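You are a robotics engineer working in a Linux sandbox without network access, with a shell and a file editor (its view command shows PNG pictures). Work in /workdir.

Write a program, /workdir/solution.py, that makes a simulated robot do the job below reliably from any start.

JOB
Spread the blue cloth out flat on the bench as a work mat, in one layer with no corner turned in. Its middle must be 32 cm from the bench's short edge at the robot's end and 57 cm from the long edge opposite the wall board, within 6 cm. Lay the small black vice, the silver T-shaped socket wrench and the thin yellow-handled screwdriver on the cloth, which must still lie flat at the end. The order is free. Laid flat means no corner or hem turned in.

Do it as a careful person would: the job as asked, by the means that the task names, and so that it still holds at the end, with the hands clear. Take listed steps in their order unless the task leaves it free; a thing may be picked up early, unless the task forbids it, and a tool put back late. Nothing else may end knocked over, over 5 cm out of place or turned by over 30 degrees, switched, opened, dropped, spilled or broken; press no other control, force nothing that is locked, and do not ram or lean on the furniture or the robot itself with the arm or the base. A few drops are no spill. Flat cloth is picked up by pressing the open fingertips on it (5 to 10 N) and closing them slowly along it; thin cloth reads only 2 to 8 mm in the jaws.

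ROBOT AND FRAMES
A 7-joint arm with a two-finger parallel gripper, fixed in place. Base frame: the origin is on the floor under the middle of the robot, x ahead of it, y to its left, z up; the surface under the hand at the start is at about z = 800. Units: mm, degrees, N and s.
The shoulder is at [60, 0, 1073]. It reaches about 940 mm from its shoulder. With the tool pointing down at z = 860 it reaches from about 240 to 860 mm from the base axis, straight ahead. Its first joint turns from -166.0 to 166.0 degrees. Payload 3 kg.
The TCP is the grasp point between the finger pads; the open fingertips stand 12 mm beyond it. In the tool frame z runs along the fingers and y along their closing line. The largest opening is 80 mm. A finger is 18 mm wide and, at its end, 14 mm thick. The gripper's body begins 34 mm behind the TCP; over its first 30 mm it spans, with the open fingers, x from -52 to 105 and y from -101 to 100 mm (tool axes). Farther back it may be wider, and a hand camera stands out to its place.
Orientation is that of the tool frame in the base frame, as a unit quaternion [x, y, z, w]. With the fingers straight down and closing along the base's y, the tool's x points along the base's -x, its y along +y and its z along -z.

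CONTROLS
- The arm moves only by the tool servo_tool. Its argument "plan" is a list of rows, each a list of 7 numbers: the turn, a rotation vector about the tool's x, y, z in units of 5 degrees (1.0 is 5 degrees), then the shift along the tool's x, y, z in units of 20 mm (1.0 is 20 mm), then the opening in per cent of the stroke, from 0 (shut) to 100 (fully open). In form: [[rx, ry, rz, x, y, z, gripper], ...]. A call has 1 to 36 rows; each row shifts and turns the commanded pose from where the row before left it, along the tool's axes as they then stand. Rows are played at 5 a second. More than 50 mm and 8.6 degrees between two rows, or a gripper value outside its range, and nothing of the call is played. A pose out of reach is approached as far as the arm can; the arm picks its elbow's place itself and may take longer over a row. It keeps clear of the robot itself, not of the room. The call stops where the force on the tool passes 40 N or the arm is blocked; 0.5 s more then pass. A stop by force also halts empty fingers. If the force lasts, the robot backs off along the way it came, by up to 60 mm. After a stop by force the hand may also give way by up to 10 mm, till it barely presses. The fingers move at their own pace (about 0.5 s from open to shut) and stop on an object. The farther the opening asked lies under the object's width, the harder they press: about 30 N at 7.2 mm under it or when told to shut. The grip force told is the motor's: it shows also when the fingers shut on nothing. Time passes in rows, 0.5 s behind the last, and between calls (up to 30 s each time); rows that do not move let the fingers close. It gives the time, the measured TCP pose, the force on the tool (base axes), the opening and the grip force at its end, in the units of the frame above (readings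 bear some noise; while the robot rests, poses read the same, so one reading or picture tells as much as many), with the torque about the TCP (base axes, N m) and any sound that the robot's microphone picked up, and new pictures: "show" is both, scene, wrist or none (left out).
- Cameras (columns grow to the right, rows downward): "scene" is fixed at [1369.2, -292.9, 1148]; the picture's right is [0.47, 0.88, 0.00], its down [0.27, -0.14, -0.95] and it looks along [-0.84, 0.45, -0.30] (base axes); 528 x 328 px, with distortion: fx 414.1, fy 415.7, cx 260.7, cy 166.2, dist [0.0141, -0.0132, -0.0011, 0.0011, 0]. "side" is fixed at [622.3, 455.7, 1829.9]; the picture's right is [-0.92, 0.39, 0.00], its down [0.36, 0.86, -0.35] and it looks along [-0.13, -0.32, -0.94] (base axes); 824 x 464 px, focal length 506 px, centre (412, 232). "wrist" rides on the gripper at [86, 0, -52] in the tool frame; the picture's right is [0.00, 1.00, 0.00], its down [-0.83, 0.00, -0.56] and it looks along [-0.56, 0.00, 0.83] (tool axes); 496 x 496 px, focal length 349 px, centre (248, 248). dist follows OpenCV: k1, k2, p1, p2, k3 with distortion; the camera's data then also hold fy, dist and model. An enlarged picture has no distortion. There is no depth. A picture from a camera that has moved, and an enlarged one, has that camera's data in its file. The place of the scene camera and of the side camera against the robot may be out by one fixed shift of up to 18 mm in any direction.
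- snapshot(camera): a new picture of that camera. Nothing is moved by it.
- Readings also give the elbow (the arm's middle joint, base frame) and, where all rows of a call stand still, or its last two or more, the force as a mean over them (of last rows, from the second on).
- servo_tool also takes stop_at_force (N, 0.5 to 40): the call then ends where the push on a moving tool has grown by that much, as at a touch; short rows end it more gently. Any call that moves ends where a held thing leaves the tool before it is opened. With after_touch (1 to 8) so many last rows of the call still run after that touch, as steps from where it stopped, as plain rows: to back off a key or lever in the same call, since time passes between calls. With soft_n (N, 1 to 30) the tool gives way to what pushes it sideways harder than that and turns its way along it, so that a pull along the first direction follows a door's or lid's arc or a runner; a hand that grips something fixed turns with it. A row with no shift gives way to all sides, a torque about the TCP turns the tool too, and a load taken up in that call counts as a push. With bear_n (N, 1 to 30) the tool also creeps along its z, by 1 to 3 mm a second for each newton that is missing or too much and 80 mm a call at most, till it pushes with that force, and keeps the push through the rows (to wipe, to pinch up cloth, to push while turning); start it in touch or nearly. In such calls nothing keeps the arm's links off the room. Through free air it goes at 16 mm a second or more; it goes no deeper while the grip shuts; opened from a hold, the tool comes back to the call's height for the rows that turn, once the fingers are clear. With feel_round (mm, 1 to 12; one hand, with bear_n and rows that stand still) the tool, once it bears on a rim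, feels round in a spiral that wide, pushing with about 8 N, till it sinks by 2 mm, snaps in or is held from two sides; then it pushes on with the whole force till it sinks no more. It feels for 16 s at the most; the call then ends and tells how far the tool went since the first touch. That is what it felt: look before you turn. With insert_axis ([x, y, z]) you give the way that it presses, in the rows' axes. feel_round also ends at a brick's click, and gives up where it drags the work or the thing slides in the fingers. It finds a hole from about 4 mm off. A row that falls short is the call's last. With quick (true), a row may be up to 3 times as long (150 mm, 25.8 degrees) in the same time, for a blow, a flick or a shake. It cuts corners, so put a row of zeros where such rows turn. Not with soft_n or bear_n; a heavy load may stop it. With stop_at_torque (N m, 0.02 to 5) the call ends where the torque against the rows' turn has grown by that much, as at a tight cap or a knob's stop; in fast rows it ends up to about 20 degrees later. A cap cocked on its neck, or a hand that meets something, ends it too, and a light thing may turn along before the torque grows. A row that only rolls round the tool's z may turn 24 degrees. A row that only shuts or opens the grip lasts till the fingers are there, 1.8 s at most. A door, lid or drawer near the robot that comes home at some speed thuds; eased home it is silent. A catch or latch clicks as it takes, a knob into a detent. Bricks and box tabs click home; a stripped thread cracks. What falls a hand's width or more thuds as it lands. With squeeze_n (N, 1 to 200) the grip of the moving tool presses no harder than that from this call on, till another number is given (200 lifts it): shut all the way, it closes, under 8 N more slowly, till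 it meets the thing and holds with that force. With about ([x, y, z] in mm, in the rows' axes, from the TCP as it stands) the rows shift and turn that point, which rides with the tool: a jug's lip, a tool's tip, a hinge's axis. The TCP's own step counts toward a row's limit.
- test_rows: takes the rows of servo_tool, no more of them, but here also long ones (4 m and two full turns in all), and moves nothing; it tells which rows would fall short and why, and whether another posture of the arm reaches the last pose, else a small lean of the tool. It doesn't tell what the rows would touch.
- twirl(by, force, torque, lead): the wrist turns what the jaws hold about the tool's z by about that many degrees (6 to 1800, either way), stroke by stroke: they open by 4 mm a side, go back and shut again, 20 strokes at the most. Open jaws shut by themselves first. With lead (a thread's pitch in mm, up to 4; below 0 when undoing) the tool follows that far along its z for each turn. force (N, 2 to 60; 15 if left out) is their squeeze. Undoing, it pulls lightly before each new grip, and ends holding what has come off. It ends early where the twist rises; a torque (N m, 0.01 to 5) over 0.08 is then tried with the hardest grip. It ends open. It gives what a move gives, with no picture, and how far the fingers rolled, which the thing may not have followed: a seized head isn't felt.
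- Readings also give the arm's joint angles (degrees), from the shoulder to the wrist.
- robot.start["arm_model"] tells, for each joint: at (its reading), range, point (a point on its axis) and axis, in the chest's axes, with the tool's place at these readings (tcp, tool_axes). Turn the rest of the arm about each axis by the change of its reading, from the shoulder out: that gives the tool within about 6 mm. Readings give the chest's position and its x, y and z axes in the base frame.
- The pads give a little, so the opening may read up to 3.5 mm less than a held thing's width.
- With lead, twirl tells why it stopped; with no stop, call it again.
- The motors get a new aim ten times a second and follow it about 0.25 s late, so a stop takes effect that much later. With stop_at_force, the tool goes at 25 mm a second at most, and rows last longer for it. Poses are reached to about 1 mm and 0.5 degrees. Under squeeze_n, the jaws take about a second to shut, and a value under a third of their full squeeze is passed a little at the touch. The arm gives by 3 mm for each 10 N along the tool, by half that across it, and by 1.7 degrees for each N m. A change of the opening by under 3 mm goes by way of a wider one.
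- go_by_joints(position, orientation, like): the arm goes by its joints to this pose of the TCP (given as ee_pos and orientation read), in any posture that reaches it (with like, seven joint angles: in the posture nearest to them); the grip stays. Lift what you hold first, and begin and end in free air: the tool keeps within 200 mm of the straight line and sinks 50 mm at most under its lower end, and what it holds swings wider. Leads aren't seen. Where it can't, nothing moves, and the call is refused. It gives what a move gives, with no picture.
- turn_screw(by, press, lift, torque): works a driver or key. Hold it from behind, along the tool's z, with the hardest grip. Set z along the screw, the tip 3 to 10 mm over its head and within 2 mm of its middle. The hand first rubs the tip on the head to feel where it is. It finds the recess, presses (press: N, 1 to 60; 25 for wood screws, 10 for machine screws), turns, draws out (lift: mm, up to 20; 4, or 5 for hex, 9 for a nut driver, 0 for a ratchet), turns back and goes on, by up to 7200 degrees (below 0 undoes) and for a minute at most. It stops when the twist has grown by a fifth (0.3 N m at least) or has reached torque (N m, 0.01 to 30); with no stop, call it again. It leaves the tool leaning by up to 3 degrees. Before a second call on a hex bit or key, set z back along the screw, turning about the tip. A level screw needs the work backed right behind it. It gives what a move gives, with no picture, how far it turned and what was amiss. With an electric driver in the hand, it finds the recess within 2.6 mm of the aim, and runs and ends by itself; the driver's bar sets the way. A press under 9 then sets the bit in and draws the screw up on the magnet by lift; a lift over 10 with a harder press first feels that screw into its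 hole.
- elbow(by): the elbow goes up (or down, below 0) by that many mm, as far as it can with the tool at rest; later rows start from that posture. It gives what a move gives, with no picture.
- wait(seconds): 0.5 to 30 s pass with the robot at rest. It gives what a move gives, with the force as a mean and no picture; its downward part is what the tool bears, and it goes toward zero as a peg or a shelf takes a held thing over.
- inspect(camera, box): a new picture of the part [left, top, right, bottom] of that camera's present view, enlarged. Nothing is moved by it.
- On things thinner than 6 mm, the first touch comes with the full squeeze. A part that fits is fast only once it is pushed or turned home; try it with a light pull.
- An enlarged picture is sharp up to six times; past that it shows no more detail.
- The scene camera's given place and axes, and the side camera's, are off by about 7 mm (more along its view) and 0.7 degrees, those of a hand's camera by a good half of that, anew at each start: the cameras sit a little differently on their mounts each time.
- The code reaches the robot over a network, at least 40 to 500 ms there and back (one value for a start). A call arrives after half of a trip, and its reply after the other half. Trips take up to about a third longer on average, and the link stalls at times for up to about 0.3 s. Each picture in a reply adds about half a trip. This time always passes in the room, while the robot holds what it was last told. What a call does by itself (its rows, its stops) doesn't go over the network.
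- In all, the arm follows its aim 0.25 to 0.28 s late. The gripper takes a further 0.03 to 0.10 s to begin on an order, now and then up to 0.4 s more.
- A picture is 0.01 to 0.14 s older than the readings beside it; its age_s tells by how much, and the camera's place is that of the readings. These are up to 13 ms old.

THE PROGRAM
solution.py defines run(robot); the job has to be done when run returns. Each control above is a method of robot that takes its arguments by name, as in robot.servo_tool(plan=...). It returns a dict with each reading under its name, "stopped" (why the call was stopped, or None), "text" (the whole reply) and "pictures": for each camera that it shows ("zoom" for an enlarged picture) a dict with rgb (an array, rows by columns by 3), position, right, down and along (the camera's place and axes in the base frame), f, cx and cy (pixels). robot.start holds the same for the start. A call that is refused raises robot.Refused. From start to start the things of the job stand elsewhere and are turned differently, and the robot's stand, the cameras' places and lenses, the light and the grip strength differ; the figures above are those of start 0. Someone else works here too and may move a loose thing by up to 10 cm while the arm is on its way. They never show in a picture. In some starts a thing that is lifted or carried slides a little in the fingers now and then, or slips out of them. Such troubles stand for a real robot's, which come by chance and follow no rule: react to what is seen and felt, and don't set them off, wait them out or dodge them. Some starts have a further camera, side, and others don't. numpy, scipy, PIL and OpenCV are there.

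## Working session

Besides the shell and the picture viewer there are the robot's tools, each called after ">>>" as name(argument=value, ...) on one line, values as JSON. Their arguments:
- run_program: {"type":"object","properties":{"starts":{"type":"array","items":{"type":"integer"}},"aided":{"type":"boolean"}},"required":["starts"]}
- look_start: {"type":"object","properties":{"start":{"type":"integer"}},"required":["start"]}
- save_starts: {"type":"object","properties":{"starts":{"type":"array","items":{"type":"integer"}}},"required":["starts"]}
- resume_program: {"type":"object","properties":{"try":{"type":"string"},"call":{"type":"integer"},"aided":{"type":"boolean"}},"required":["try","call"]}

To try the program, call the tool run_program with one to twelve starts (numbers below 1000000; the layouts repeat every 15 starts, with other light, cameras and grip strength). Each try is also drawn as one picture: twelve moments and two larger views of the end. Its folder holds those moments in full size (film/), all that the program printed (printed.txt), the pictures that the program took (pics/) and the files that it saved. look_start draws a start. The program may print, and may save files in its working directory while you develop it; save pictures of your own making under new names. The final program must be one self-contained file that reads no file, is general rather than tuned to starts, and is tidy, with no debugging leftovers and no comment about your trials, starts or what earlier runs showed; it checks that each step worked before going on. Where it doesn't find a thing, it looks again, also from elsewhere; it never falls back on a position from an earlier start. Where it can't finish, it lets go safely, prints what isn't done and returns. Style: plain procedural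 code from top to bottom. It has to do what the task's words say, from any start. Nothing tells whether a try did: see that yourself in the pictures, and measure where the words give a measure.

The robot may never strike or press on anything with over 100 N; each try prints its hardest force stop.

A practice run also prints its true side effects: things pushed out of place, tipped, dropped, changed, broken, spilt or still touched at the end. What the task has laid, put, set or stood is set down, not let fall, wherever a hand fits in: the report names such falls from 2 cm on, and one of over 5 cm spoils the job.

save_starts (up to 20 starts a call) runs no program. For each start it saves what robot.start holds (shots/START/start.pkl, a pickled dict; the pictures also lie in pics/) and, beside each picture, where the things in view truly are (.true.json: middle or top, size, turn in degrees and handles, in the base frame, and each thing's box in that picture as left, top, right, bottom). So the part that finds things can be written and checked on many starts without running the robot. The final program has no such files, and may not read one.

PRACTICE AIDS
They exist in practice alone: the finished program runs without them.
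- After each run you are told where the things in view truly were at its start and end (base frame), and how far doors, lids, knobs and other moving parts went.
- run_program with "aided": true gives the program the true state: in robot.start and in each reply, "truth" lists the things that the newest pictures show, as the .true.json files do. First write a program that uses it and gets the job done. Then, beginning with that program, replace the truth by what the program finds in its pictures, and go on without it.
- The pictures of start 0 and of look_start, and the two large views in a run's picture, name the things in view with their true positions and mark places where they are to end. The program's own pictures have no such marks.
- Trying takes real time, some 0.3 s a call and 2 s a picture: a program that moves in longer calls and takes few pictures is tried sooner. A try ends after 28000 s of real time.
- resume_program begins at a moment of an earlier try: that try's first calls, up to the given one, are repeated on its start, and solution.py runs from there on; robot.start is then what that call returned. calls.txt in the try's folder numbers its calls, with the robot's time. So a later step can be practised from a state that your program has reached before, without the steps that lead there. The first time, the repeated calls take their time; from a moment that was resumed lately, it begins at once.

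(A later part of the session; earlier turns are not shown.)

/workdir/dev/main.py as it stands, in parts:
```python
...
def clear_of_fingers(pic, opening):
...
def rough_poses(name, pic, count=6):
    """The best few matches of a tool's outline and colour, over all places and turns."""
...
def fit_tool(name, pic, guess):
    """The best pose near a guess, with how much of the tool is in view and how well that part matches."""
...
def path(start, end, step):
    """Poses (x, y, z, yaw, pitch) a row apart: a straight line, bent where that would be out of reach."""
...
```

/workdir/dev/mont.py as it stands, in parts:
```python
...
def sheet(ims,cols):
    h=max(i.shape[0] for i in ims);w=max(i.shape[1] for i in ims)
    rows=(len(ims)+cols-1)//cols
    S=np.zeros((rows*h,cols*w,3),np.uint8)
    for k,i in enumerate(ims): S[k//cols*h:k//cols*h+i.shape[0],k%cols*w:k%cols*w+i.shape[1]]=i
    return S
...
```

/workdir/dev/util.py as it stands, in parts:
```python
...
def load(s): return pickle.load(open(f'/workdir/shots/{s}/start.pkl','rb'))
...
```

View /workdir/runs/009_start2/film.png

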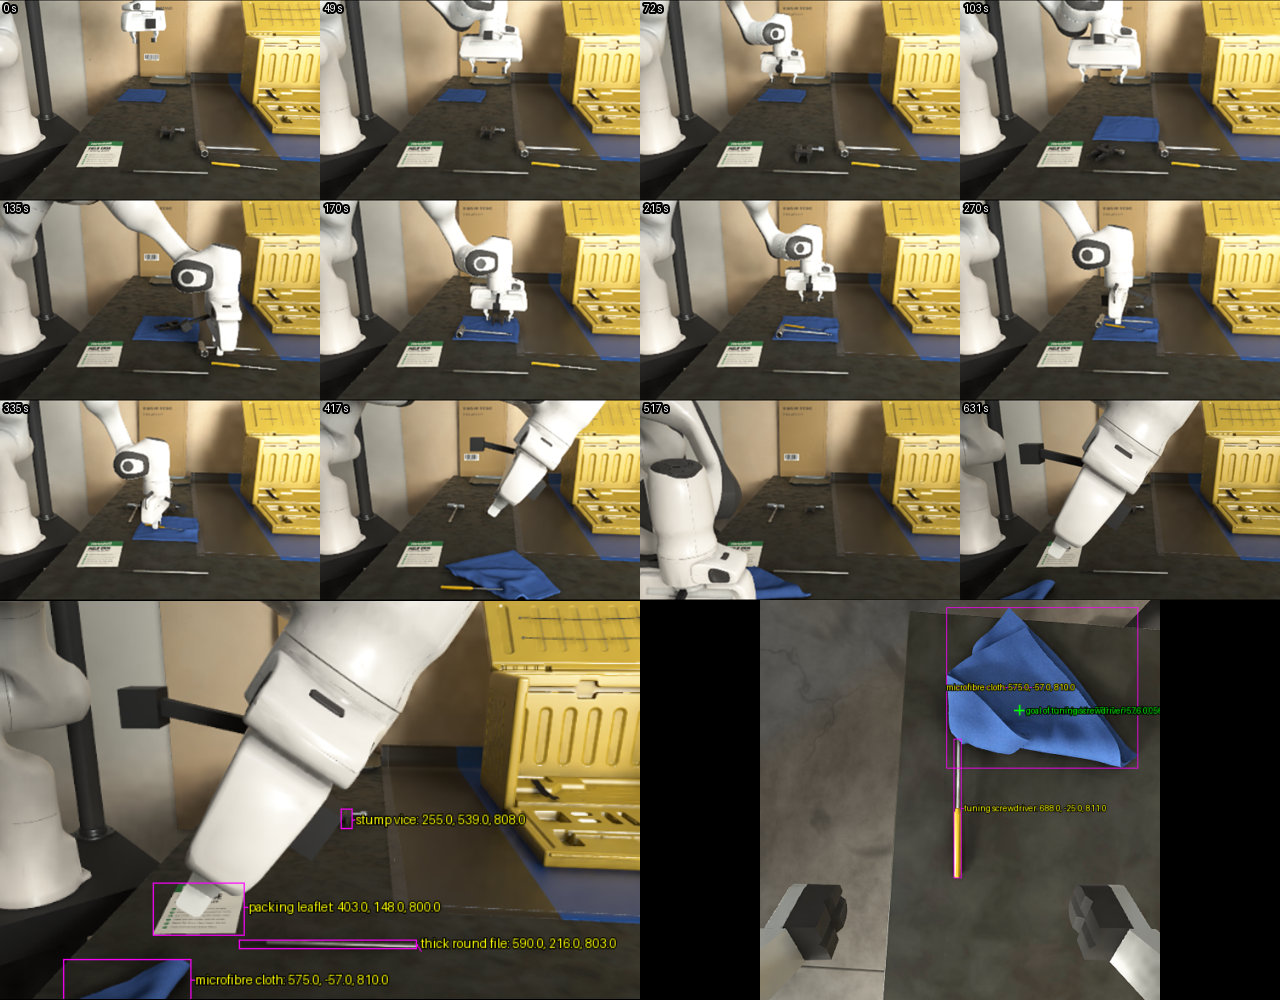

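```bash
cd /workdir; awk '$1>246' runs/009_start2/log.txt | sed 's/  */ /g' | cut -c1-190 | grep -E "servo_tool (2|3) |CHANGED|pic [0-9]|pick_up|there|left the" | head -150; ls runs/009_start2/film; cat dev/mont.py
```

```text
 247.4 pic 38
 247.4 there? wrench {xy=(415.5,360.5) yaw=44.3 side=1 seen=0.53 outline=0.78 paint=0.82 weakest=0.31} True
 249.1 . servo_tool 2 [387.0, 331.9, 818.4] F [0.1, -0.2, 0.2] w 7.5 J [33, 16, 11, 143, -8, 22, -172] 
 250.3 . servo_tool 3 [387.2, 332.2, 856.8] F [-0.1, -0.3, -0.4] w 8.1 J [31, 10, 14, 144, -5, 26, -175] 
 250.3 < pick_up True
 251.5 . servo_tool 9 [351.8, 338.1, 857.5] F [-2.3, 1.4, 2.7] w 0.0 J [32, 7, 16, 148, -4, 25, -172] stopped in row 3: the held thing left the tool; the commanded pose is 
 252.8 . servo_tool 2 [354.5, 335.9, 856.4] F [0.0, -0.1, 0.0] w 12.0 J [32, 8, 16, 148, -5, 25, -172] 
 255.5 pic 39
 259.3 . servo_tool 3 [446.2, 389.6, 1027.2] F [0.7, 0.7, -0.6] w 79.7 J [30, -3, 16, 134, 0, 34, -179] 
 259.3 pic 40
 259.3 > pick_up wrench {cost=-70.0 start=(406.7,352.4) end=(162.1,384.4) yaws=(223.6,225.0) flip=180 pitch=0 grip=-20 opening=30}
 266.9 pic 41
 266.9 there? wrench {xy=(415.4,361.8) yaw=43.6 side=1 seen=0.56 outline=0.89 paint=0.95 weakest=0.91} True
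 268.3 . servo_tool 2 [406.9, 352.4, 817.7] F [-0.8, 0.4, -0.5] w 7.3 J [31, 19, 13, 138, -11, 24, -170] 
 269.6 . servo_tool 3 [406.5, 352.2, 856.4] F [0.7, -0.1, -1.6] w 7.2 J [29, 14, 16, 139, -7, 28, -173] 
 269.6 CHANGED combination wrench [426.0, 361.0, 811.0] 44.0 -> [426.0, 361.0, 849.0] 44.0 2
 269.6 < pick_up True
 272.1 . servo_tool 9 [195.1, 380.2, 855.6] F [-0.9, 1.0, 0.1] w 0.0 J [41, 2, 29, 156, -3, 22, -152] stopped in row 9: the held thing left the tool; the commanded pose is 
 272.1 CHANGED combination wrench [426.0, 361.0, 849.0] 44.0 -> [328.0, 387.0, 809.0] 41.0 3
 273.3 . servo_tool 2 [196.8, 379.0, 855.7] F [-0.1, -0.6, 0.7] w 12.0 J [40, 2, 29, 156, -3, 22, -152] 
 276.0 pic 42
 279.0 pic 43
 281.1 . servo_tool 3 [349.7, 415.3, 1027.3] F [-0.4, -0.6, -0.6] w 80.0 J [36, -10, 20, 142, -1, 34, -164] 
 281.1 pic 44
 281.1 > pick_up wrench {cost=-74.9 start=(288.4,361.6) end=(142.3,364.6) yaws=(221.0,225.0) flip=180 pitch=0 grip=-48 opening=30}
 288.2 pic 45
 288.2 there? wrench {xy=(324.6,394.1) yaw=41.4 side=1 seen=0.49 outline=0.83 paint=0.86 weakest=0.41} True
 290.0 . servo_tool 2 [287.6, 361.3, 817.6] F [-0.2, -0.2, 0.4] w 7.3 J [38, 12, 17, 151, -12, 18, -154] 
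 291.2 . servo_tool 3 [288.8, 360.9, 855.8] F [0.1, -0.7, 0.3] w 7.9 J [36, 5, 21, 151, -5, 24, -160] 
 291.2 CHANGED combination wrench [328.0, 387.0, 809.0] 41.0 -> [323.0, 388.0, 814.0] 31.0 15
 291.2 < pick_up True
 292.4 . servo_tool 5 [247.5, 362.6, 855.7] F [-2.8, 1.1, 0.7] w 0.1 J [38, 3, 24, 155, -3, 23, -158] stopped in row 3: the held thing left the tool; the commanded pose is 
 292.4 CHANGED combination wrench [323.0, 388.0, 814.0] 31.0 -> [319.0, 391.0, 809.0] 29.0 3
 293.7 . servo_tool 2 [250.0, 361.5, 855.5] F [-0.7, 0.0, -0.8] w 12.2 J [38, 3, 24, 155, -3, 23, -158] 
 296.4 pic 46
 299.8 pic 47
 299.8 > pick_up wrench {cost=-77.5 start=(286.9,380.1) end=(171.5,423.3) yaws=(209.0,135.0) flip=180 pitch=0 grip=-35 opening=30}
 306.9 pic 48
 306.9 there? wrench {xy=(317.4,397.9) yaw=29.8 side=1 seen=0.56 outline=0.79 paint=0.83 weakest=0.22} True
 308.8 . servo_tool 2 [286.8, 379.7, 818.0] F [0.7, -0.3, 0.1] w 7.2 J [36, 14, 20, 148, -15, 20, -139] 
 310.0 . servo_tool 3 [286.4, 380.2, 856.9] F [-0.6, 0.4, -1.0] w 7.2 J [33, 7, 25, 148, -7, 25, -144] 
 310.0 CHANGED combination wrench [319.0, 390.0, 809.0] 29.0 -> [319.0, 391.0, 848.0] 29.0 3
 310.0 < pick_up True
 312.7 CHANGED combination wrench [319.0, 391.0, 848.0] 29.0 -> [191.0, 394.0, 846.0] -45.0 1
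 313.7 . servo_tool 2 [171.2, 423.5, 837.1] F [-0.2, -0.5, -1.3] w 7.2 J [50, 10, 23, 149, -12, 22, -51] 
 313.7 CHANGED combination wrench [191.0, 394.0, 846.0] -45.0 -> [190.0, 395.0, 828.0] -45.0 0
 316.5 CHANGED combination wrench [190.0, 395.0, 828.0] -45.0 -> [190.0, 395.0, 807.0] -45.0 4
 318.9 . servo_tool 2 [171.6, 423.7, 816.9] F [1.0, -0.4, -0.1] w 19.0 J [51, 14, 21, 148, -16, 19, -48] 
 320.1 . servo_tool 3 [171.0, 422.2, 875.1] F [0.3, 0.7, -0.3] w 19.0 J [47, 3, 28, 150, -3, 27, -58] 
 322.2 pic 49
 325.7 pic 50
 325.7 > pick_up screwdriver {cost=-79.6 start=(362.6,379.3) end=(511.5,233.8) yaws=(212.6,225.0) flip=180 pitch=0 grip=-35 opening=28}
 332.9 pic 51
 332.9 there? screwdriver {xy=(385.3,394.4) yaw=32.6 side=1 seen=0.85 outline=0.84 paint=0.98 weakest=0.81} True
 334.5 . servo_tool 2 [362.7, 379.3, 818.5] F [-0.1, 0.8, -0.2] w 5.7 J [47, 18, 4, 140, -3, 22, -159] 
 335.8 . servo_tool 3 [361.9, 379.6, 856.2] F [0.1, 0.3, 0.0] w 5.7 J [46, 12, 5, 140, -2, 28, -159] 
 335.8 CHANGED microfibre cloth [386.0, 411.0, 803.0] None -> [389.0, 412.0, 810.0] None None
 335.8 CHANGED tuning screwdriver [394.0, 399.0, 808.0] 33.0 -> [393.0, 399.0, 846.0] 32.0 67
 335.8 < pick_up True
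 337.8 CHANGED microfibre cloth [389.0, 412.0, 810.0] None -> [526.0, 330.0, 810.0] None None
 337.8 CHANGED tuning screwdriver [393.0, 399.0, 846.0] 32.0 -> [538.0, 261.0, 845.0] 45.0 67
 338.9 . servo_tool 2 [511.7, 233.3, 836.7] F [0.0, -0.1, 0.3] w 5.7 J [28, 18, -1, 136, 1, 26, -198] 
 338.9 CHANGED tuning screwdriver [538.0, 261.0, 845.0] 45.0 -> [538.0, 260.0, 826.0] 45.0 67
 341.6 CHANGED tuning screwdriver [538.0, 260.0, 826.0] 45.0 -> [538.0, 260.0, 808.0] 45.0 67
 344.1 . servo_tool 2 [511.9, 233.2, 816.8] F [-0.1, 0.2, -0.2] w 17.9 J [28, 20, 0, 135, 0, 25, -198] 
 345.4 . servo_tool 3 [511.9, 232.6, 875.2] F [0.3, -0.7, 0.2] w 18.0 J [27, 12, 0, 136, 0, 32, -198] 
 347.2 pic 52
 353.3 pic 53
 353.3 > pick_up screwdriver {cost=-80.0 start=(512.3,234.0) end=(611.5,133.8) yaws=(44.6,45.0) flip=0 pitch=0 grip=-35 opening=28}
 360.3 pic 54
 360.3 there? screwdriver {xy=(537.7,259.9) yaw=44.6 side=1 seen=0.77 outline=0.84 paint=0.97 weakest=0.81} True
 361.7 . servo_tool 2 [511.9, 233.1, 817.4] F [1.0, 0.4, 0.6] w 6.1 J [30, 20, -2, 135, 2, 25, -19] 
 363.1 . servo_tool 3 [512.1, 234.9, 855.2] F [0.1, 0.8, -0.5] w 6.1 J [31, 15, -3, 136, 1, 29, -18] 
 363.1 CHANGED microfibre cloth [527.0, 329.0, 805.0] None -> [530.0, 328.0, 813.0] None None
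 363.1 CHANGED tuning screwdriver [539.0, 260.0, 810.0] 45.0 -> [539.0, 262.0, 848.0] 45.0 64
 363.1 < pick_up True
 364.8 CHANGED microfibre cloth [530.0, 328.0, 813.0] None -> [631.0, 239.0, 814.0] None None
 364.8 CHANGED tuning screwdriver [539.0, 262.0, 848.0] 45.0 -> [637.0, 160.0, 848.0] 45.0 64
 365.8 . servo_tool 2 [611.7, 133.8, 836.0] F [-0.7, 0.3, 0.4] w 6.1 J [19, 25, -5, 124, 4, 32, -34] 
 365.8 CHANGED microfibre cloth [631.0, 239.0, 814.0] None -> [631.0, 238.0, 808.0] None None
 365.8 CHANGED tuning screwdriver [637.0, 160.0, 848.0] 45.0 -> [638.0, 161.0, 829.0] 45.0 64
 368.7 CHANGED tuning screwdriver [638.0, 161.0, 829.0] 45.0 -> [639.0, 161.0, 806.0] 45.0 67
 369.9 . servo_tool 2 [611.9, 133.6, 815.0] F [-1.0, 0.2, 0.7] w 17.6 J [18, 28, -5, 123, 4, 30, -34] 
 369.9 CHANGED tuning screwdriver [639.0, 161.0, 806.0] 45.0 -> [641.0, 158.0, 809.0] 41.0 53
 371.2 . servo_tool 3 [611.5, 133.4, 875.5] F [-0.3, -0.3, 0.3] w 17.6 J [19, 20, -5, 124, 3, 37, -33] 
 373.2 pic 55
 378.2 pic 56
 380.1 pic 57
 382.5 pic 58
 386.7 pic 59
 386.7 > pick_up screwdriver {cost=-79.9 start=(614.8,133.2) end=(611.5,53.8) yaws=(41.4,45.0) flip=0 pitch=0 grip=-35 opening=28}
 394.9 pic 60
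 394.9 there? screwdriver {xy=(640.9,156.3) yaw=41.0 side=-1 seen=0.76 outline=0.85 paint=0.96 weakest=0.83} True
 394.9 < pick_up False
 396.2 . servo_tool 3 [613.9, 133.4, 875.1] F [-0.3, 0.8, -0.6] w 28.2 J [19, 20, -6, 123, 4, 37, -31] 
 398.3 pic 61
 400.0 . servo_tool 3 [673.2, 184.0, 1008.9] F [-1.0, 0.5, -0.5] w 79.6 J [25, 44, -8, 60, -8, 107, -23] 
 400.0 pic 62
 400.0 > pick_up screwdriver {cost=-74.9 start=(624.6,141.8) end=(620.7,63.0) yaws=(41.4,45.0) flip=0 pitch=0 grip=-22 opening=28}
 408.4 pic 63
 408.4 there? screwdriver {xy=(640.1,155.7) yaw=41.4 side=-1 seen=0.89 outline=0.87 paint=0.98 weakest=0.83} True
 410.4 < pick_up False
 411.6 . servo_tool 3 [624.5, 141.2, 873.3] F [0.6, -0.1, -1.5] w 52.5 J [18, 22, -4, 121, 2, 37, -29] 
 413.7 pic 64
 417.1 . servo_tool 3 [668.6, 182.2, 1008.6] F [-0.1, -0.5, 0.7] w 79.9 J [25, 43, -6, 63, -9, 106, -23] 
 417.1 pic 65
 417.1 > pick_up screwdriver {cost=-69.9 start=(600.5,120.6) end=(600.8,43.2) yaws=(42.4,45.0) flip=0 pitch=0 grip=-50 opening=28}
 425.0 pic 66
 425.0 there? screwdriver {xy=(635.9,153.3) yaw=42.0 side=-1 seen=0.65 outline=0.84 paint=0.95 weakest=0.82} True
 426.4 . servo_tool 2 [601.0, 120.8, 813.6] F [-0.5, -0.6, 0.3] w 5.9 J [15, 26, -3, 126, 3, 28, -31] 
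 427.6 . servo_tool 3 [599.7, 120.4, 851.9] F [1.1, 1.2, -0.2] w 5.9 J [16, 21, -3, 127, 1, 32, -31] 
 427.6 CHANGED microfibre cloth [631.0, 239.0, 806.0] None -> [634.0, 236.0, 813.0] None None
 427.6 CHANGED tuning screwdriver [639.0, 155.0, 808.0] 42.0 -> [637.0, 155.0, 846.0] 43.0 23
 427.6 < pick_up True
 428.9 . servo_tool 3 [599.9, 42.8, 850.9] F [0.2, -0.5, 0.0] w 5.9 J [8, 20, -4, 129, 3, 32, -42] 
 428.9 CHANGED microfibre cloth [634.0, 236.0, 813.0] None -> [650.0, 174.0, 812.0] None None
 428.9 CHANGED tuning screwdriver [637.0, 155.0, 846.0] 43.0 -> [636.0, 79.0, 845.0] 45.0 22
 429.9 . servo_tool 2 [601.7, 43.2, 836.1] F [-0.1, 0.1, -0.2] w 5.9 J [8, 22, -4, 129, 3, 29, -42] 
 429.9 CHANGED tuning screwdriver [636.0, 79.0, 845.0] 45.0 -> [637.0, 79.0, 830.0] 45.0 23
 432.9 CHANGED tuning screwdriver [637.0, 79.0, 830.0] 45.0 -> [638.0, 79.0, 808.0] 45.0 23
 434.2 . servo_tool 2 [601.7, 43.2, 813.7] F [0.4, 1.0, -0.4] w 17.4 J [8, 25, -4, 128, 2, 27, -42] 
 435.4 . servo_tool 3 [601.3, 42.9, 874.5] F [0.6, 0.3, 0.2] w 17.4 J [8, 17, -4, 129, 2, 34, -42] 
 437.5 pic 67
 442.7 pic 68
 444.5 pic 69
 448.7 pic 70
 448.7 > pick_up screwdriver {cost=-79.9 start=(613.5,51.3) end=(611.5,-26.2) yaws=(42.6,45.0) flip=0 pitch=0 grip=-35 opening=28}
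 455.8 pic 71
 455.8 there? screwdriver {xy=(639.1,75.3) yaw=42.6 side=1 seen=0.73 outline=0.84 paint=0.98 weakest=0.81} True
 457.2 . servo_tool 2 [614.2, 50.7, 813.4] F [-0.4, 1.4, -0.3] w 6.2 J [8, 26, -3, 126, 3, 28, -40] 
 458.4 . servo_tool 3 [613.6, 50.8, 850.6] F [0.0, -0.4, -0.3] w 6.2 J [8, 22, -3, 126, 3, 33, -40] 
 458.4 CHANGED microfibre cloth [653.0, 172.0, 806.0] None -> [655.0, 169.0, 813.0] None None
 458.4 CHANGED tuning screwdriver [641.0, 75.0, 808.0] 43.0 -> [640.0, 75.0, 845.0] 43.0 22
 458.4 < pick_up True
 459.7 . servo_tool 3 [610.9, -25.2, 852.0] F [0.2, -0.1, -0.6] w 6.2 J [2, 21, -4, 127, 3, 32, -49] 
 459.7 CHANGED microfibre cloth [655.0, 169.0, 813.0] None -> [667.0, 104.0, 813.0] None None
 459.7 CHANGED tuning screwdriver [640.0, 75.0, 845.0] 43.0 -> [637.0, 0.0, 847.0] 45.0 23
 460.7 . servo_tool 2 [611.8, -26.4, 835.4] F [-0.4, -0.1, 0.3] w 6.2 J [1, 23, -4, 127, 3, 31, -50] 
 460.7 CHANGED microfibre cloth [667.0, 104.0, 813.0] None -> [667.0, 103.0, 808.0] None None
 460.7 CHANGED tuning screwdriver [637.0, 0.0, 847.0] 45.0 -> [637.0, -1.0, 830.0] 45.0 22
 463.7 CHANGED tuning screwdriver [637.0, -1.0, 830.0] 45.0 -> [637.0, -1.0, 807.0] 45.0 22
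 465.0 . servo_tool 2 [611.8, -27.0, 812.8] F [0.5, -0.2, -0.7] w 18.0 J [1, 26, -3, 126, 4, 28, -50] 
 466.2 . servo_tool 3 [611.1, -25.9, 875.9] F [0.3, -0.9, -0.7] w 18.0 J [2, 18, -4, 127, 1, 35, -48] 
 468.3 pic 72
 472.3 pic 73
 474.2 pic 74
 478.2 pic 75
 478.2 > pick_up screwdriver {cost=-77.0 start=(612.4,-29.2) end=(621.0,-46.2) yaws=(44.0,135.0) flip=0 pitch=0 grip=-35 opening=28}
 485.1 pic 76
 485.1 there? screwdriver {xy=(637.4,-4.9) yaw=43.6 side=1 seen=0.73 outline=0.84 paint=0.99 weakest=0.81} True
00_0s.png
01_49s.png
02_72s.png
03_103s.png
04_135s.png
05_170s.png
06_215s.png
07_270s.png
08_335s.png
09_417s.png
10_517s.png
11_631s.png
import pickle,numpy as np,cv2,sys,json
def sheet(ims,cols):
    h=max(i.shape[0] for i in ims);w=max(i.shape[1] for i in ims)
    rows=(len(ims)+cols-1)//cols
    S=np.zeros((rows*h,cols*w,3),np.uint8)
    for k,i in enumerate(ims): S[k//cols*h:k//cols*h+i.shape[0],k%cols*w:k%cols*w+i.shape[1]]=i
    return S
if __name__=='__main__':
  for cam,cols in (('side',2),('scene',3),('wrist',4)):
    ims=[]
    for s in range(15):
        d=pickle.load(open(f'shots/{s}/start.pkl','rb'))
        if cam not in d['pictures']: continue
        im=d['pictures'][cam]['rgb'][:,:,::-1].copy()
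        cv2.putText(im,str(s),(5,25),0,0.9,(0,255,0),2); ims.append(im)
    n={'side':6,'scene':9,'wrist':8}[cam]
    for j in range(0,len(ims),n): cv2.imwrite(f'dev/m_{cam}{j//n}.png',sheet(ims[j:j+n],cols))
  for s in range(15):
    d=pickle.load(open(f'shots/{s}/start.pkl','rb'))
    print(s,d['ee_pos'],d['orientation'],d['chest position'],{c:(p['rgb'].shape,p['position'].tolist(),p['f']) for c,p in d['pictures'].items()})
    seen={}
    for c in d['pictures']:
        for t in json.load(open(f'shots/{s}/pics/000_{c}.true.json'))['things']:
            t.pop('box',None); seen[t['name']]=t
    for t in seen.values(): print('    ',t)
```

```bash
cd /workdir; cat > dev/pics.py <<'E'
import pickle,sys,cv2,numpy as np
sys.path.insert(0,'/workdir/dev')
from mont import sheet
d=pickle.load(open(f'/workdir/runs/{sys.argv[1]}/views.pkl','rb'))
ims=[]
for k in map(int,sys.argv[2:]):
    im=d[k]['pic']['rgb'][:,:,::-1].copy(); cv2.putText(im,f"{k} t={d[k]['time']:.0f}",(5,25),0,0.8,(0,255,0),2); ims.append(im)
cv2.imwrite('/workdir/dev/o.png',sheet(ims,3))
E
grep -E "pic [0-9]" runs/009_start2/log.txt | awk '$1>100 && $1<235 {printf "%s:%s ",$3,$1}'; python dev/pics.py 009_start2 32 38 39 47 50 52
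```

```text
18:102.7 19:105.0 20:111.9 21:125.1 22:128.3 23:135.4 24:149.0 25:151.9 26:158.9 27:174.3 28:177.8 29:185.2 30:199.0 31:203.2 32:210.4 33:224.1 34:228.3 
```

View /workdir/dev/o.png

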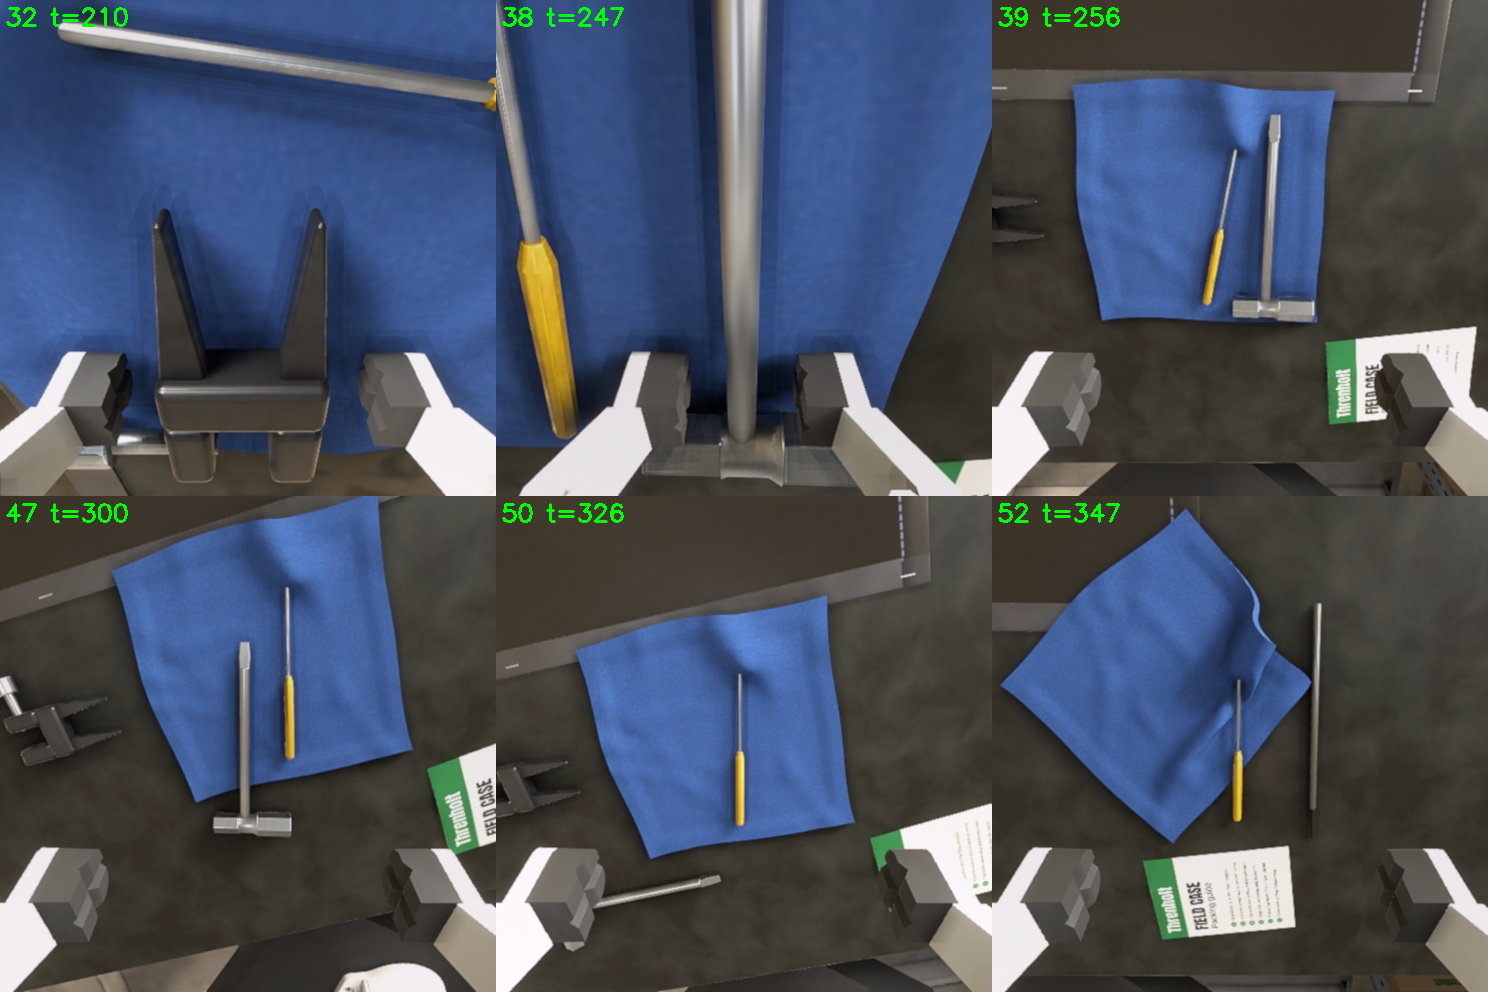

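```bash
cd /workdir; cat > dev/last.py <<'E'
import pickle,sys,cv2,numpy as np
sys.path.insert(0,'/workdir/dev')
from mont import sheet
ims=[]
for a in sys.argv[1:]:
    r,_,k=a.partition(':')
    d=pickle.load(open(f'/workdir/runs/{r}/views.pkl','rb'))[int(k or -1)]
    im=d['pic']['rgb'][118:378,118:378,::-1].copy(); im=cv2.resize(im,(390,390),interpolation=cv2.INTER_CUBIC); cv2.putText(im,a,(5,20),0,0.6,(0,255,0),2); ims.append(im)
cv2.imwrite('/workdir/dev/o.png',sheet(ims,4))
E
python dev/last.py 009_start2:27 009_start2:30 006_start1 006_start4 007_start8 007_start9 007_start10 008_start10 008_start11 008_start12 008_start3 009_start1 009_start7 009_start12 009_start5 009_start10
```

```text
(no output)
```

View /workdir/dev/o.png

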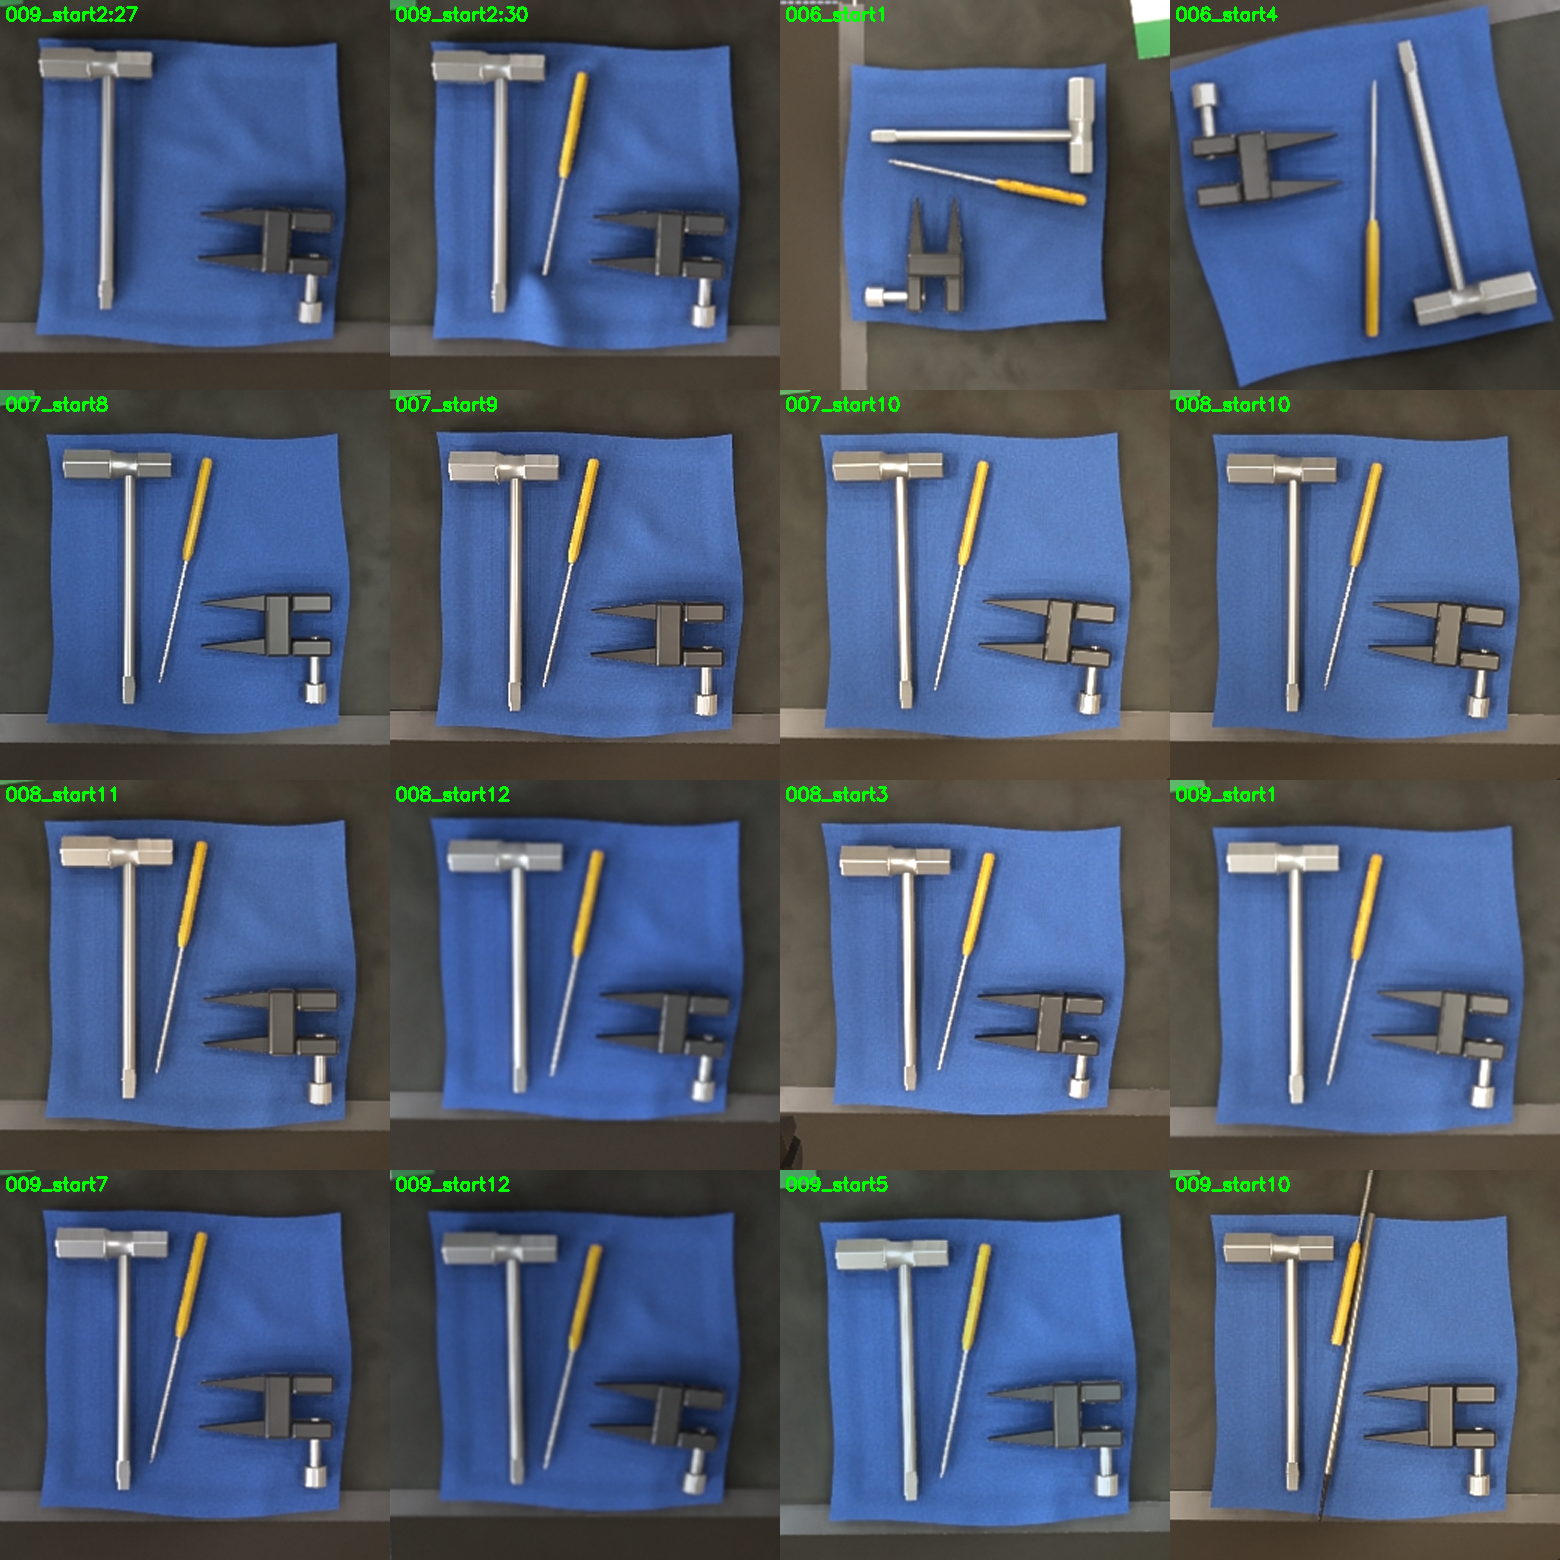

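```bash
cd /workdir; python - <<'E'
import re,glob
for f in sorted(glob.glob('runs/00[6-9]*/log.txt')):
    z=None; out=[]
    for l in open(f):
        m=re.search(r'\. servo_tool.*?\[([-\d.]+), ([-\d.]+), ([-\d.]+)\] F',l)
        if m: z=float(m[3]); w=re.search(r' w ([\d.]+)',l)[1]
        m=re.search(r'CHANGED tuning screwdriver \[.*?, ([\d.]+)\].*-> \[.*?, ([\d.]+)\] (\S+) (\S+)',l)
        if m and float(w)<12: out.append('%.0f:%.1f'%(z,z-float(m[2])))
    print(f[5:-8],' '.join(out[:14]))
E
grep -h -i "screwdriver" runs/009_start2/printed.txt | head; python - <<'E'
import pickle
d=pickle.load(open('/workdir/runs/009_start2/views.pkl','rb'))
for k in (28,29,30,31): print(d[k]['truth']['tuning screwdriver'], d[k]['truth']['microfibre cloth'])
d=pickle.load(open('/workdir/runs/008_start3/views.pkl','rb'))
for k in (-3,-2,-1): print(d[k]['truth']['tuning screwdriver'], d[k]['truth']['microfibre cloth'])
E
```

```text
006_start1 852:9.5 851:9.3 838:9.5 817:8.8
006_start4 851:9.9 848:10.5 840:10.6 817:8.9 855:10.3 854:10.3 841:10.4 817:10.3
007_start10 852:9.7 851:9.8 840:9.5 817:10.0
007_start11 
007_start8 850:9.7 852:9.6 840:9.2 817:9.1
007_start9 851:9.4 852:9.9 840:9.8 817:9.3
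008_start10 851:9.3 851:9.0 839:9.3 817:10.0
008_start11 852:10.9 852:10.4 840:9.8 818:10.6
008_start12 853:11.6 852:10.8 841:10.9 818:11.3
008_start3 850:9.2 850:8.5 839:9.3 817:8.7
009_start1 851:9.0 850:9.1 840:10.1 817:9.2
009_start10 851:9.8 851:10.1 836:9.6 813:9.0 813:10.4 813:10.3 851:9.4 851:10.1 839:9.4 818:10.1
009_start12 854:11.6 854:11.7 838:11.7 815:12.4 853:11.9 853:12.9 841:12.2 819:11.4
009_start2 851:10.4 850:12.4 840:12.6 819:12.7 856:10.2 856:10.5 837:10.7 818:9.9 855:7.2 855:6.9 836:7.0 815:9.3 852:5.9 851:5.9
009_start5 850:10.5 851:10.8 840:11.1 824:9.8 856:23.4 855:47.4 858:9.6 860:9.9 834:10.0 813:10.0 850:9.4 852:9.9 840:9.5 817:10.1
009_start7 851:10.4 852:9.6 838:10.5 817:10.1
Not finished: could not move the screwdriver out of the cloth's way; the vice is not on the cloth, the wrench is not on the cloth, the screwdriver is not on the cloth, the cloth is not in its place, the cloth does not lie flat.
tries {'lay the wrench on the cloth': 1, 'lay the vice on the cloth': 1, 'lay the screwdriver on the cloth': 1, "move the vice out of the cloth's way": 1, "move the wrench out of the cloth's way": 5, "move the screwdriver out of the cloth's way": 13} t 631.3
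{'name': 'tuning screwdriver', 'centre': [699.0, 390.0, 803.0], 'size': [160.0, 8.0, 8.0], 'yaw': 40.0, 'tilt': 23, 'foot_top_z': [799.0, 808.0]} {'name': 'microfibre cloth', 'centre': [387.0, 412.0, 803.0], 'corners': [[388.0, 554.0, 803.0], [243.0, 410.0, 804.0], [387.0, 263.0, 803.0], [532.0, 406.0, 803.0]], 'top_z': 805.0}
{'name': 'tuning screwdriver', 'centre': [699.0, 390.0, 803.0], 'size': [160.0, 8.0, 8.0], 'yaw': 40.0, 'tilt': 23, 'foot_top_z': [799.0, 808.0]} {'name': 'microfibre cloth', 'centre': [387.0, 412.0, 803.0], 'corners': [[388.0, 554.0, 803.0], [243.0, 410.0, 804.0], [387.0, 263.0, 803.0], [532.0, 406.0, 803.0]], 'top_z': 805.0}
{'name': 'tuning screwdriver', 'centre': [395.0, 398.0, 808.0], 'size': [160.0, 8.0, 8.0], 'yaw': 34.0, 'tilt': 21, 'foot_top_z': [801.0, 815.0]} {'name': 'microfibre cloth', 'centre': [386.0, 412.0, 803.0], 'corners': [[389.0, 553.0, 803.0], [243.0, 410.0, 804.0], [387.0, 263.0, 803.0], [530.0, 408.0, 803.0]], 'top_z': 811.0}
{'name': 'tuning screwdriver', 'centre': [395.0, 398.0, 808.0], 'size': [160.0, 8.0, 8.0], 'yaw': 34.0, 'tilt': 21, 'foot_top_z': [801.0, 815.0]} {'name': 'microfibre cloth', 'centre': [386.0, 412.0, 803.0], 'corners': [[389.0, 553.0, 803.0], [243.0, 410.0, 804.0], [387.0, 263.0, 803.0], [530.0, 408.0, 803.0]], 'top_z': 811.0}
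{'name': 'tuning screwdriver', 'centre': [719.0, 397.0, 803.0], 'size': [160.0, 8.0, 8.0], 'yaw': 39.0, 'tilt': 23, 'foot_top_z': [798.0, 809.0]} {'name': 'microfibre cloth', 'centre': [495.0, 450.0, 803.0], 'corners': [[495.0, 592.0, 803.0], [351.0, 447.0, 804.0], [497.0, 301.0, 803.0], [640.0, 446.0, 803.0]], 'top_z': 805.0}
{'name': 'tuning screwdriver', 'centre': [719.0, 397.0, 803.0], 'size': [160.0, 8.0, 8.0], 'yaw': 39.0, 'tilt': 23, 'foot_top_z': [798.0, 809.0]} {'name': 'microfibre cloth', 'centre': [495.0, 450.0, 803.0], 'corners': [[495.0, 592.0, 803.0], [351.0, 447.0, 804.0], [497.0, 301.0, 803.0], [640.0, 446.0, 803.0]], 'top_z': 805.0}
{'name': 'tuning screwdriver', 'centre': [496.0, 439.0, 808.0], 'size': [160.0, 8.0, 8.0], 'yaw': 32.0, 'tilt': 24, 'foot_top_z': [802.0, 815.0]} {'name': 'microfibre cloth', 'centre': [495.0, 450.0, 803.0], 'corners': [[495.0, 592.0, 803.0], [352.0, 446.0, 804.0], [497.0, 301.0, 803.0], [640.0, 446.0, 803.0]], 'top_z': 804.0}
```

```bash
cd /workdir; grep -h "there?" runs/00[6-9]*/log.txt | sed 's/  */ /g' | sed -E 's/.*there\? (\w+).*seen=(\S+) outline=(\S+) paint=(\S+) weakest=(\S+)\} (\w+)/\1 \3 \4 \2 \5 \6/' | sort | awk '{c[$1]++; if (c[$1]<=12) print}'; sed 's/  */ /g' runs/009_start10/log.txt | grep -E "= screwdriver|pic [0-9]|STAGE" | cut -c1-150 | sed -n 8,60p
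```

```text
screwdriver 0.04 -0.00 0.60 0.03 False
screwdriver 0.07 -0.00 0.70 0.04 False
screwdriver 0.51 0.68 0.98 0.35 False
screwdriver 0.54 0.73 1.00 0.37 True
screwdriver 0.59 0.61 0.99 0.51 True
screwdriver 0.64 0.60 0.86 0.58 True
screwdriver 0.79 0.69 0.69 0.76 True
screwdriver 0.79 0.98 0.74 0.70 True
screwdriver 0.79 0.98 0.79 0.73 True
screwdriver 0.81 0.84 0.81 0.73 True
screwdriver 0.81 0.95 0.64 0.70 True
screwdriver 0.81 0.96 0.72 0.71 True
vice 0.05 1.00 0.86 0.05 False
vice 0.07 1.00 0.72 -0.15 False
vice 0.44 0.85 0.71 0.36 True
vice 0.45 1.00 0.76 0.41 True
vice 0.48 1.00 0.75 0.38 True
vice 0.48 1.00 0.76 0.41 True
vice 0.48 1.00 0.78 0.38 True
vice 0.48 1.00 0.80 0.37 True
vice 0.49 1.00 0.76 0.39 True
vice 0.49 1.00 0.77 0.35 True
vice 0.50 1.00 0.76 0.40 True
vice 0.51 1.00 0.66 0.36 True
wrench 0.57 0.97 0.59 0.18 False
wrench 0.61 0.94 0.51 0.44 True
wrench 0.66 0.88 0.57 0.44 True
wrench 0.68 0.87 0.60 0.51 True
wrench 0.72 0.86 0.69 0.48 True
wrench 0.72 0.86 0.72 0.51 True
wrench 0.73 0.86 0.72 0.55 True
wrench 0.75 0.85 0.72 0.56 True
wrench 0.78 0.82 0.53 0.31 True
wrench 0.79 0.81 0.57 0.03 False
wrench 0.79 0.83 0.56 0.22 True
wrench 0.81 0.79 0.59 0.34 True
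 24.0 pic 7
 24.0 = screwdriver {xy=(699.8,388.8) yaw=39.6 side=-1 seen=1.00 outline=0.90 paint=0.96 weakest=0.88} ERR 1/0 
 24.0 STAGE 10
 50.9 pic 8
 50.9 = screwdriver {xy=(700.4,389.4) yaw=39.6 side=-1 seen=1.00 outline=0.88 paint=0.99 weakest=0.88} ERR 1/0 
 58.9 pic 9
 73.2 pic 10
 73.2 = screwdriver {xy=(625.9,309.4) yaw=48.0 side=-1 seen=1.00 outline=0.88 paint=0.97 weakest=0.88} ERR 1/0 
 87.5 pic 11
 87.5 = screwdriver {xy=(642.4,293.7) yaw=48.0 side=-1 seen=1.00 outline=0.88 paint=0.98 weakest=0.87} ERR 0/0 
 87.5 STAGE done
 93.1 pic 12
 93.1 = screwdriver {xy=(642.4,293.7) yaw=48.0 side=-1 seen=1.00 outline=0.88 paint=0.98 weakest=0.87} ERR 0/0 
 95.4 pic 13
 100.1 pic 14
 111.4 pic 15
 111.4 = screwdriver None 
 115.8 pic 16
 115.8 = screwdriver {xy=(586.4,225.0) yaw=232.0 side=1 seen=1.00 outline=0.78 paint=0.88 weakest=0.78} ERR 89/176 
 124.6 pic 17
 133.7 pic 18
 133.7 = screwdriver {xy=(586.4,225.0) yaw=232.0 side=1 seen=1.00 outline=0.78 paint=0.88 weakest=0.78} ERR 89/176 
 136.9 pic 19
 136.9 = screwdriver {xy=(586.4,225.0) yaw=232.0 side=1 seen=1.00 outline=0.79 paint=0.89 weakest=0.78} ERR 89/176 
 145.3 pic 20
 162.9 pic 21
 162.9 = screwdriver {xy=(586.4,225.0) yaw=232.0 side=1 seen=1.00 outline=0.79 paint=0.89 weakest=0.78} ERR 89/176 
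 166.4 pic 22
 166.4 = screwdriver {xy=(586.4,225.0) yaw=232.0 side=1 seen=1.00 outline=0.79 paint=0.89 weakest=0.78} ERR 89/176 
 174.8 pic 23
 194.3 pic 24
 194.3 = screwdriver {xy=(586.4,225.0) yaw=232.0 side=1 seen=1.00 outline=0.79 paint=0.89 weakest=0.78} ERR 89/176 
 198.3 pic 25
 198.3 = screwdriver {xy=(587.8,224.6) yaw=234.4 side=1 seen=1.00 outline=0.69 paint=0.82 weakest=0.65} ERR 88/174 
 206.9 pic 26
 232.5 pic 27
 232.5 = screwdriver {xy=(397.2,397.0) yaw=38.7 side=-1 seen=1.00 outline=0.77 paint=0.90 weakest=0.76} ERR 89/175 
```

```bash
cd /workdir; cat > dev/t1.py <<'E'
import pickle,sys
sys.path.insert(0,'/workdir/dev')
from main import *
d=pickle.load(open('/workdir/runs/009_start10/views.pkl','rb'))
for k in (11,15,16,19,22,25,27):
    e=d[k]; pic=dict(e['pic'],clear=clear_of_fingers(e['pic'],e['width']))
    t=e['truth']['tuning screwdriver']; print(k,t['centre'],t['yaw'])
    for g in rough_poses('screwdriver',pic)+[dict(xy=np.array(t['centre'][:2]),yaw=t['yaw'])]:
        f=fit_tool('screwdriver',pic,g); print('   ',f['xy'].round(),round(f['yaw']),*[round(float(f[x]),2) for x in ('seen','outline','paint','weakest')])
E
python dev/t1.py; python dev/pics.py 009_start10 11 15 16 25 26 27
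```

```text
11 [642.0, 294.0, 803.0] 48.0
    [644. 296.] 48 1.0 0.88 0.98 0.87
    [589. 228.] 233 1.0 0.73 0.86 0.72
    [546. 412.] 132 1.0 0.51 0.05 0.5
    [542. 392.] 137 1.0 0.47 -0.0 0.44
    [626. 449.] 229 0.5 0.85 1.0 0.85
    [648. 432.] 216 0.89 0.35 0.11 0.12
    [644. 296.] 48 1.0 0.88 0.98 0.87
15 [642.0, 294.0, 803.0] 48.0
    [629. 448.] 53 0.91 0.88 -0.0 0.85
    [486. 470.] 133 1.0 0.77 -0.06 0.72
    [439. 517.] 316 1.0 0.68 -0.07 0.57
    [331. 324.] 315 1.0 0.62 -0.0 0.43
    [397. 565.] 312 0.99 0.49 0.13 0.33
    [404. 558.] 312 0.97 0.51 0.12 0.35
    [636. 300.] 43 1.0 0.57 0.0 0.46
16 [642.0, 294.0, 803.0] 48.0
    [590. 225.] 232 1.0 0.79 0.88 0.79
    [645. 294.] 47 0.49 0.83 0.96 0.84
    [471. 341.] 224 1.0 0.64 -0.0 0.45
    [435. 197.] 319 1.0 0.44 0.03 0.29
    [379. 103.] 140 0.98 0.47 0.04 0.35
    [446. 189.] 144 1.0 0.43 0.04 0.3
    [645. 294.] 48 0.49 0.84 0.94 0.85
19 [642.0, 294.0, 803.0] 48.0
    [590. 225.] 232 1.0 0.79 0.88 0.78
    [645. 294.] 47 0.5 0.84 0.95 0.85
    [471. 341.] 224 1.0 0.64 0.0 0.45
    [436. 196.] 319 1.0 0.44 0.03 0.3
    [378. 104.] 140 0.97 0.48 0.05 0.35
    [440. 193.] 144 1.0 0.43 0.05 0.34
    [645. 294.] 47 0.5 0.84 0.95 0.85
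22 [642.0, 294.0, 803.0] 48.0
    [642. 294.] 49 1.0 0.83 0.96 0.82
    [584. 227.] 229 0.51 0.74 0.95 0.81
    [697. 701.] 44 0.84 0.71 0.51 0.54
    [627. 444.] 52 1.0 0.8 -0.03 0.77
    [681. 683.] 227 0.98 0.63 0.43 0.61
    [483. 472.] 133 0.99 0.76 -0.05 0.71
    [642. 294.] 49 1.0 0.83 0.95 0.81
25 [642.0, 294.0, 803.0] 48.0
    [645. 293.] 47 1.0 0.87 0.97 0.87
    [590. 224.] 234 1.0 0.69 0.84 0.66
    [451. 320.] 225 0.96 0.78 0.0 0.66
    [437. 196.] 319 1.0 0.44 0.03 0.29
    [447. 187.] 144 1.0 0.44 0.05 0.29
    [380. 231.] 56 0.97 0.5 -0.02 0.49
    [645. 293.] 47 1.0 0.87 0.97 0.87
27 [326.0, 344.0, 807.0] -146.0
    [327. 342.] 214 1.0 0.85 0.97 0.85
    [399. 396.] 39 1.0 0.77 0.9 0.75
    [431. 380.] 226 1.0 0.88 0.0 0.86
    [482. 470.] 133 1.0 0.74 -0.05 0.72
    [430. 522.] 316 0.96 0.7 -0.1 0.59
    [471. 341.] 223 1.0 0.58 0.0 0.45
    [327. 342.] -146 1.0 0.86 0.97 0.85
```

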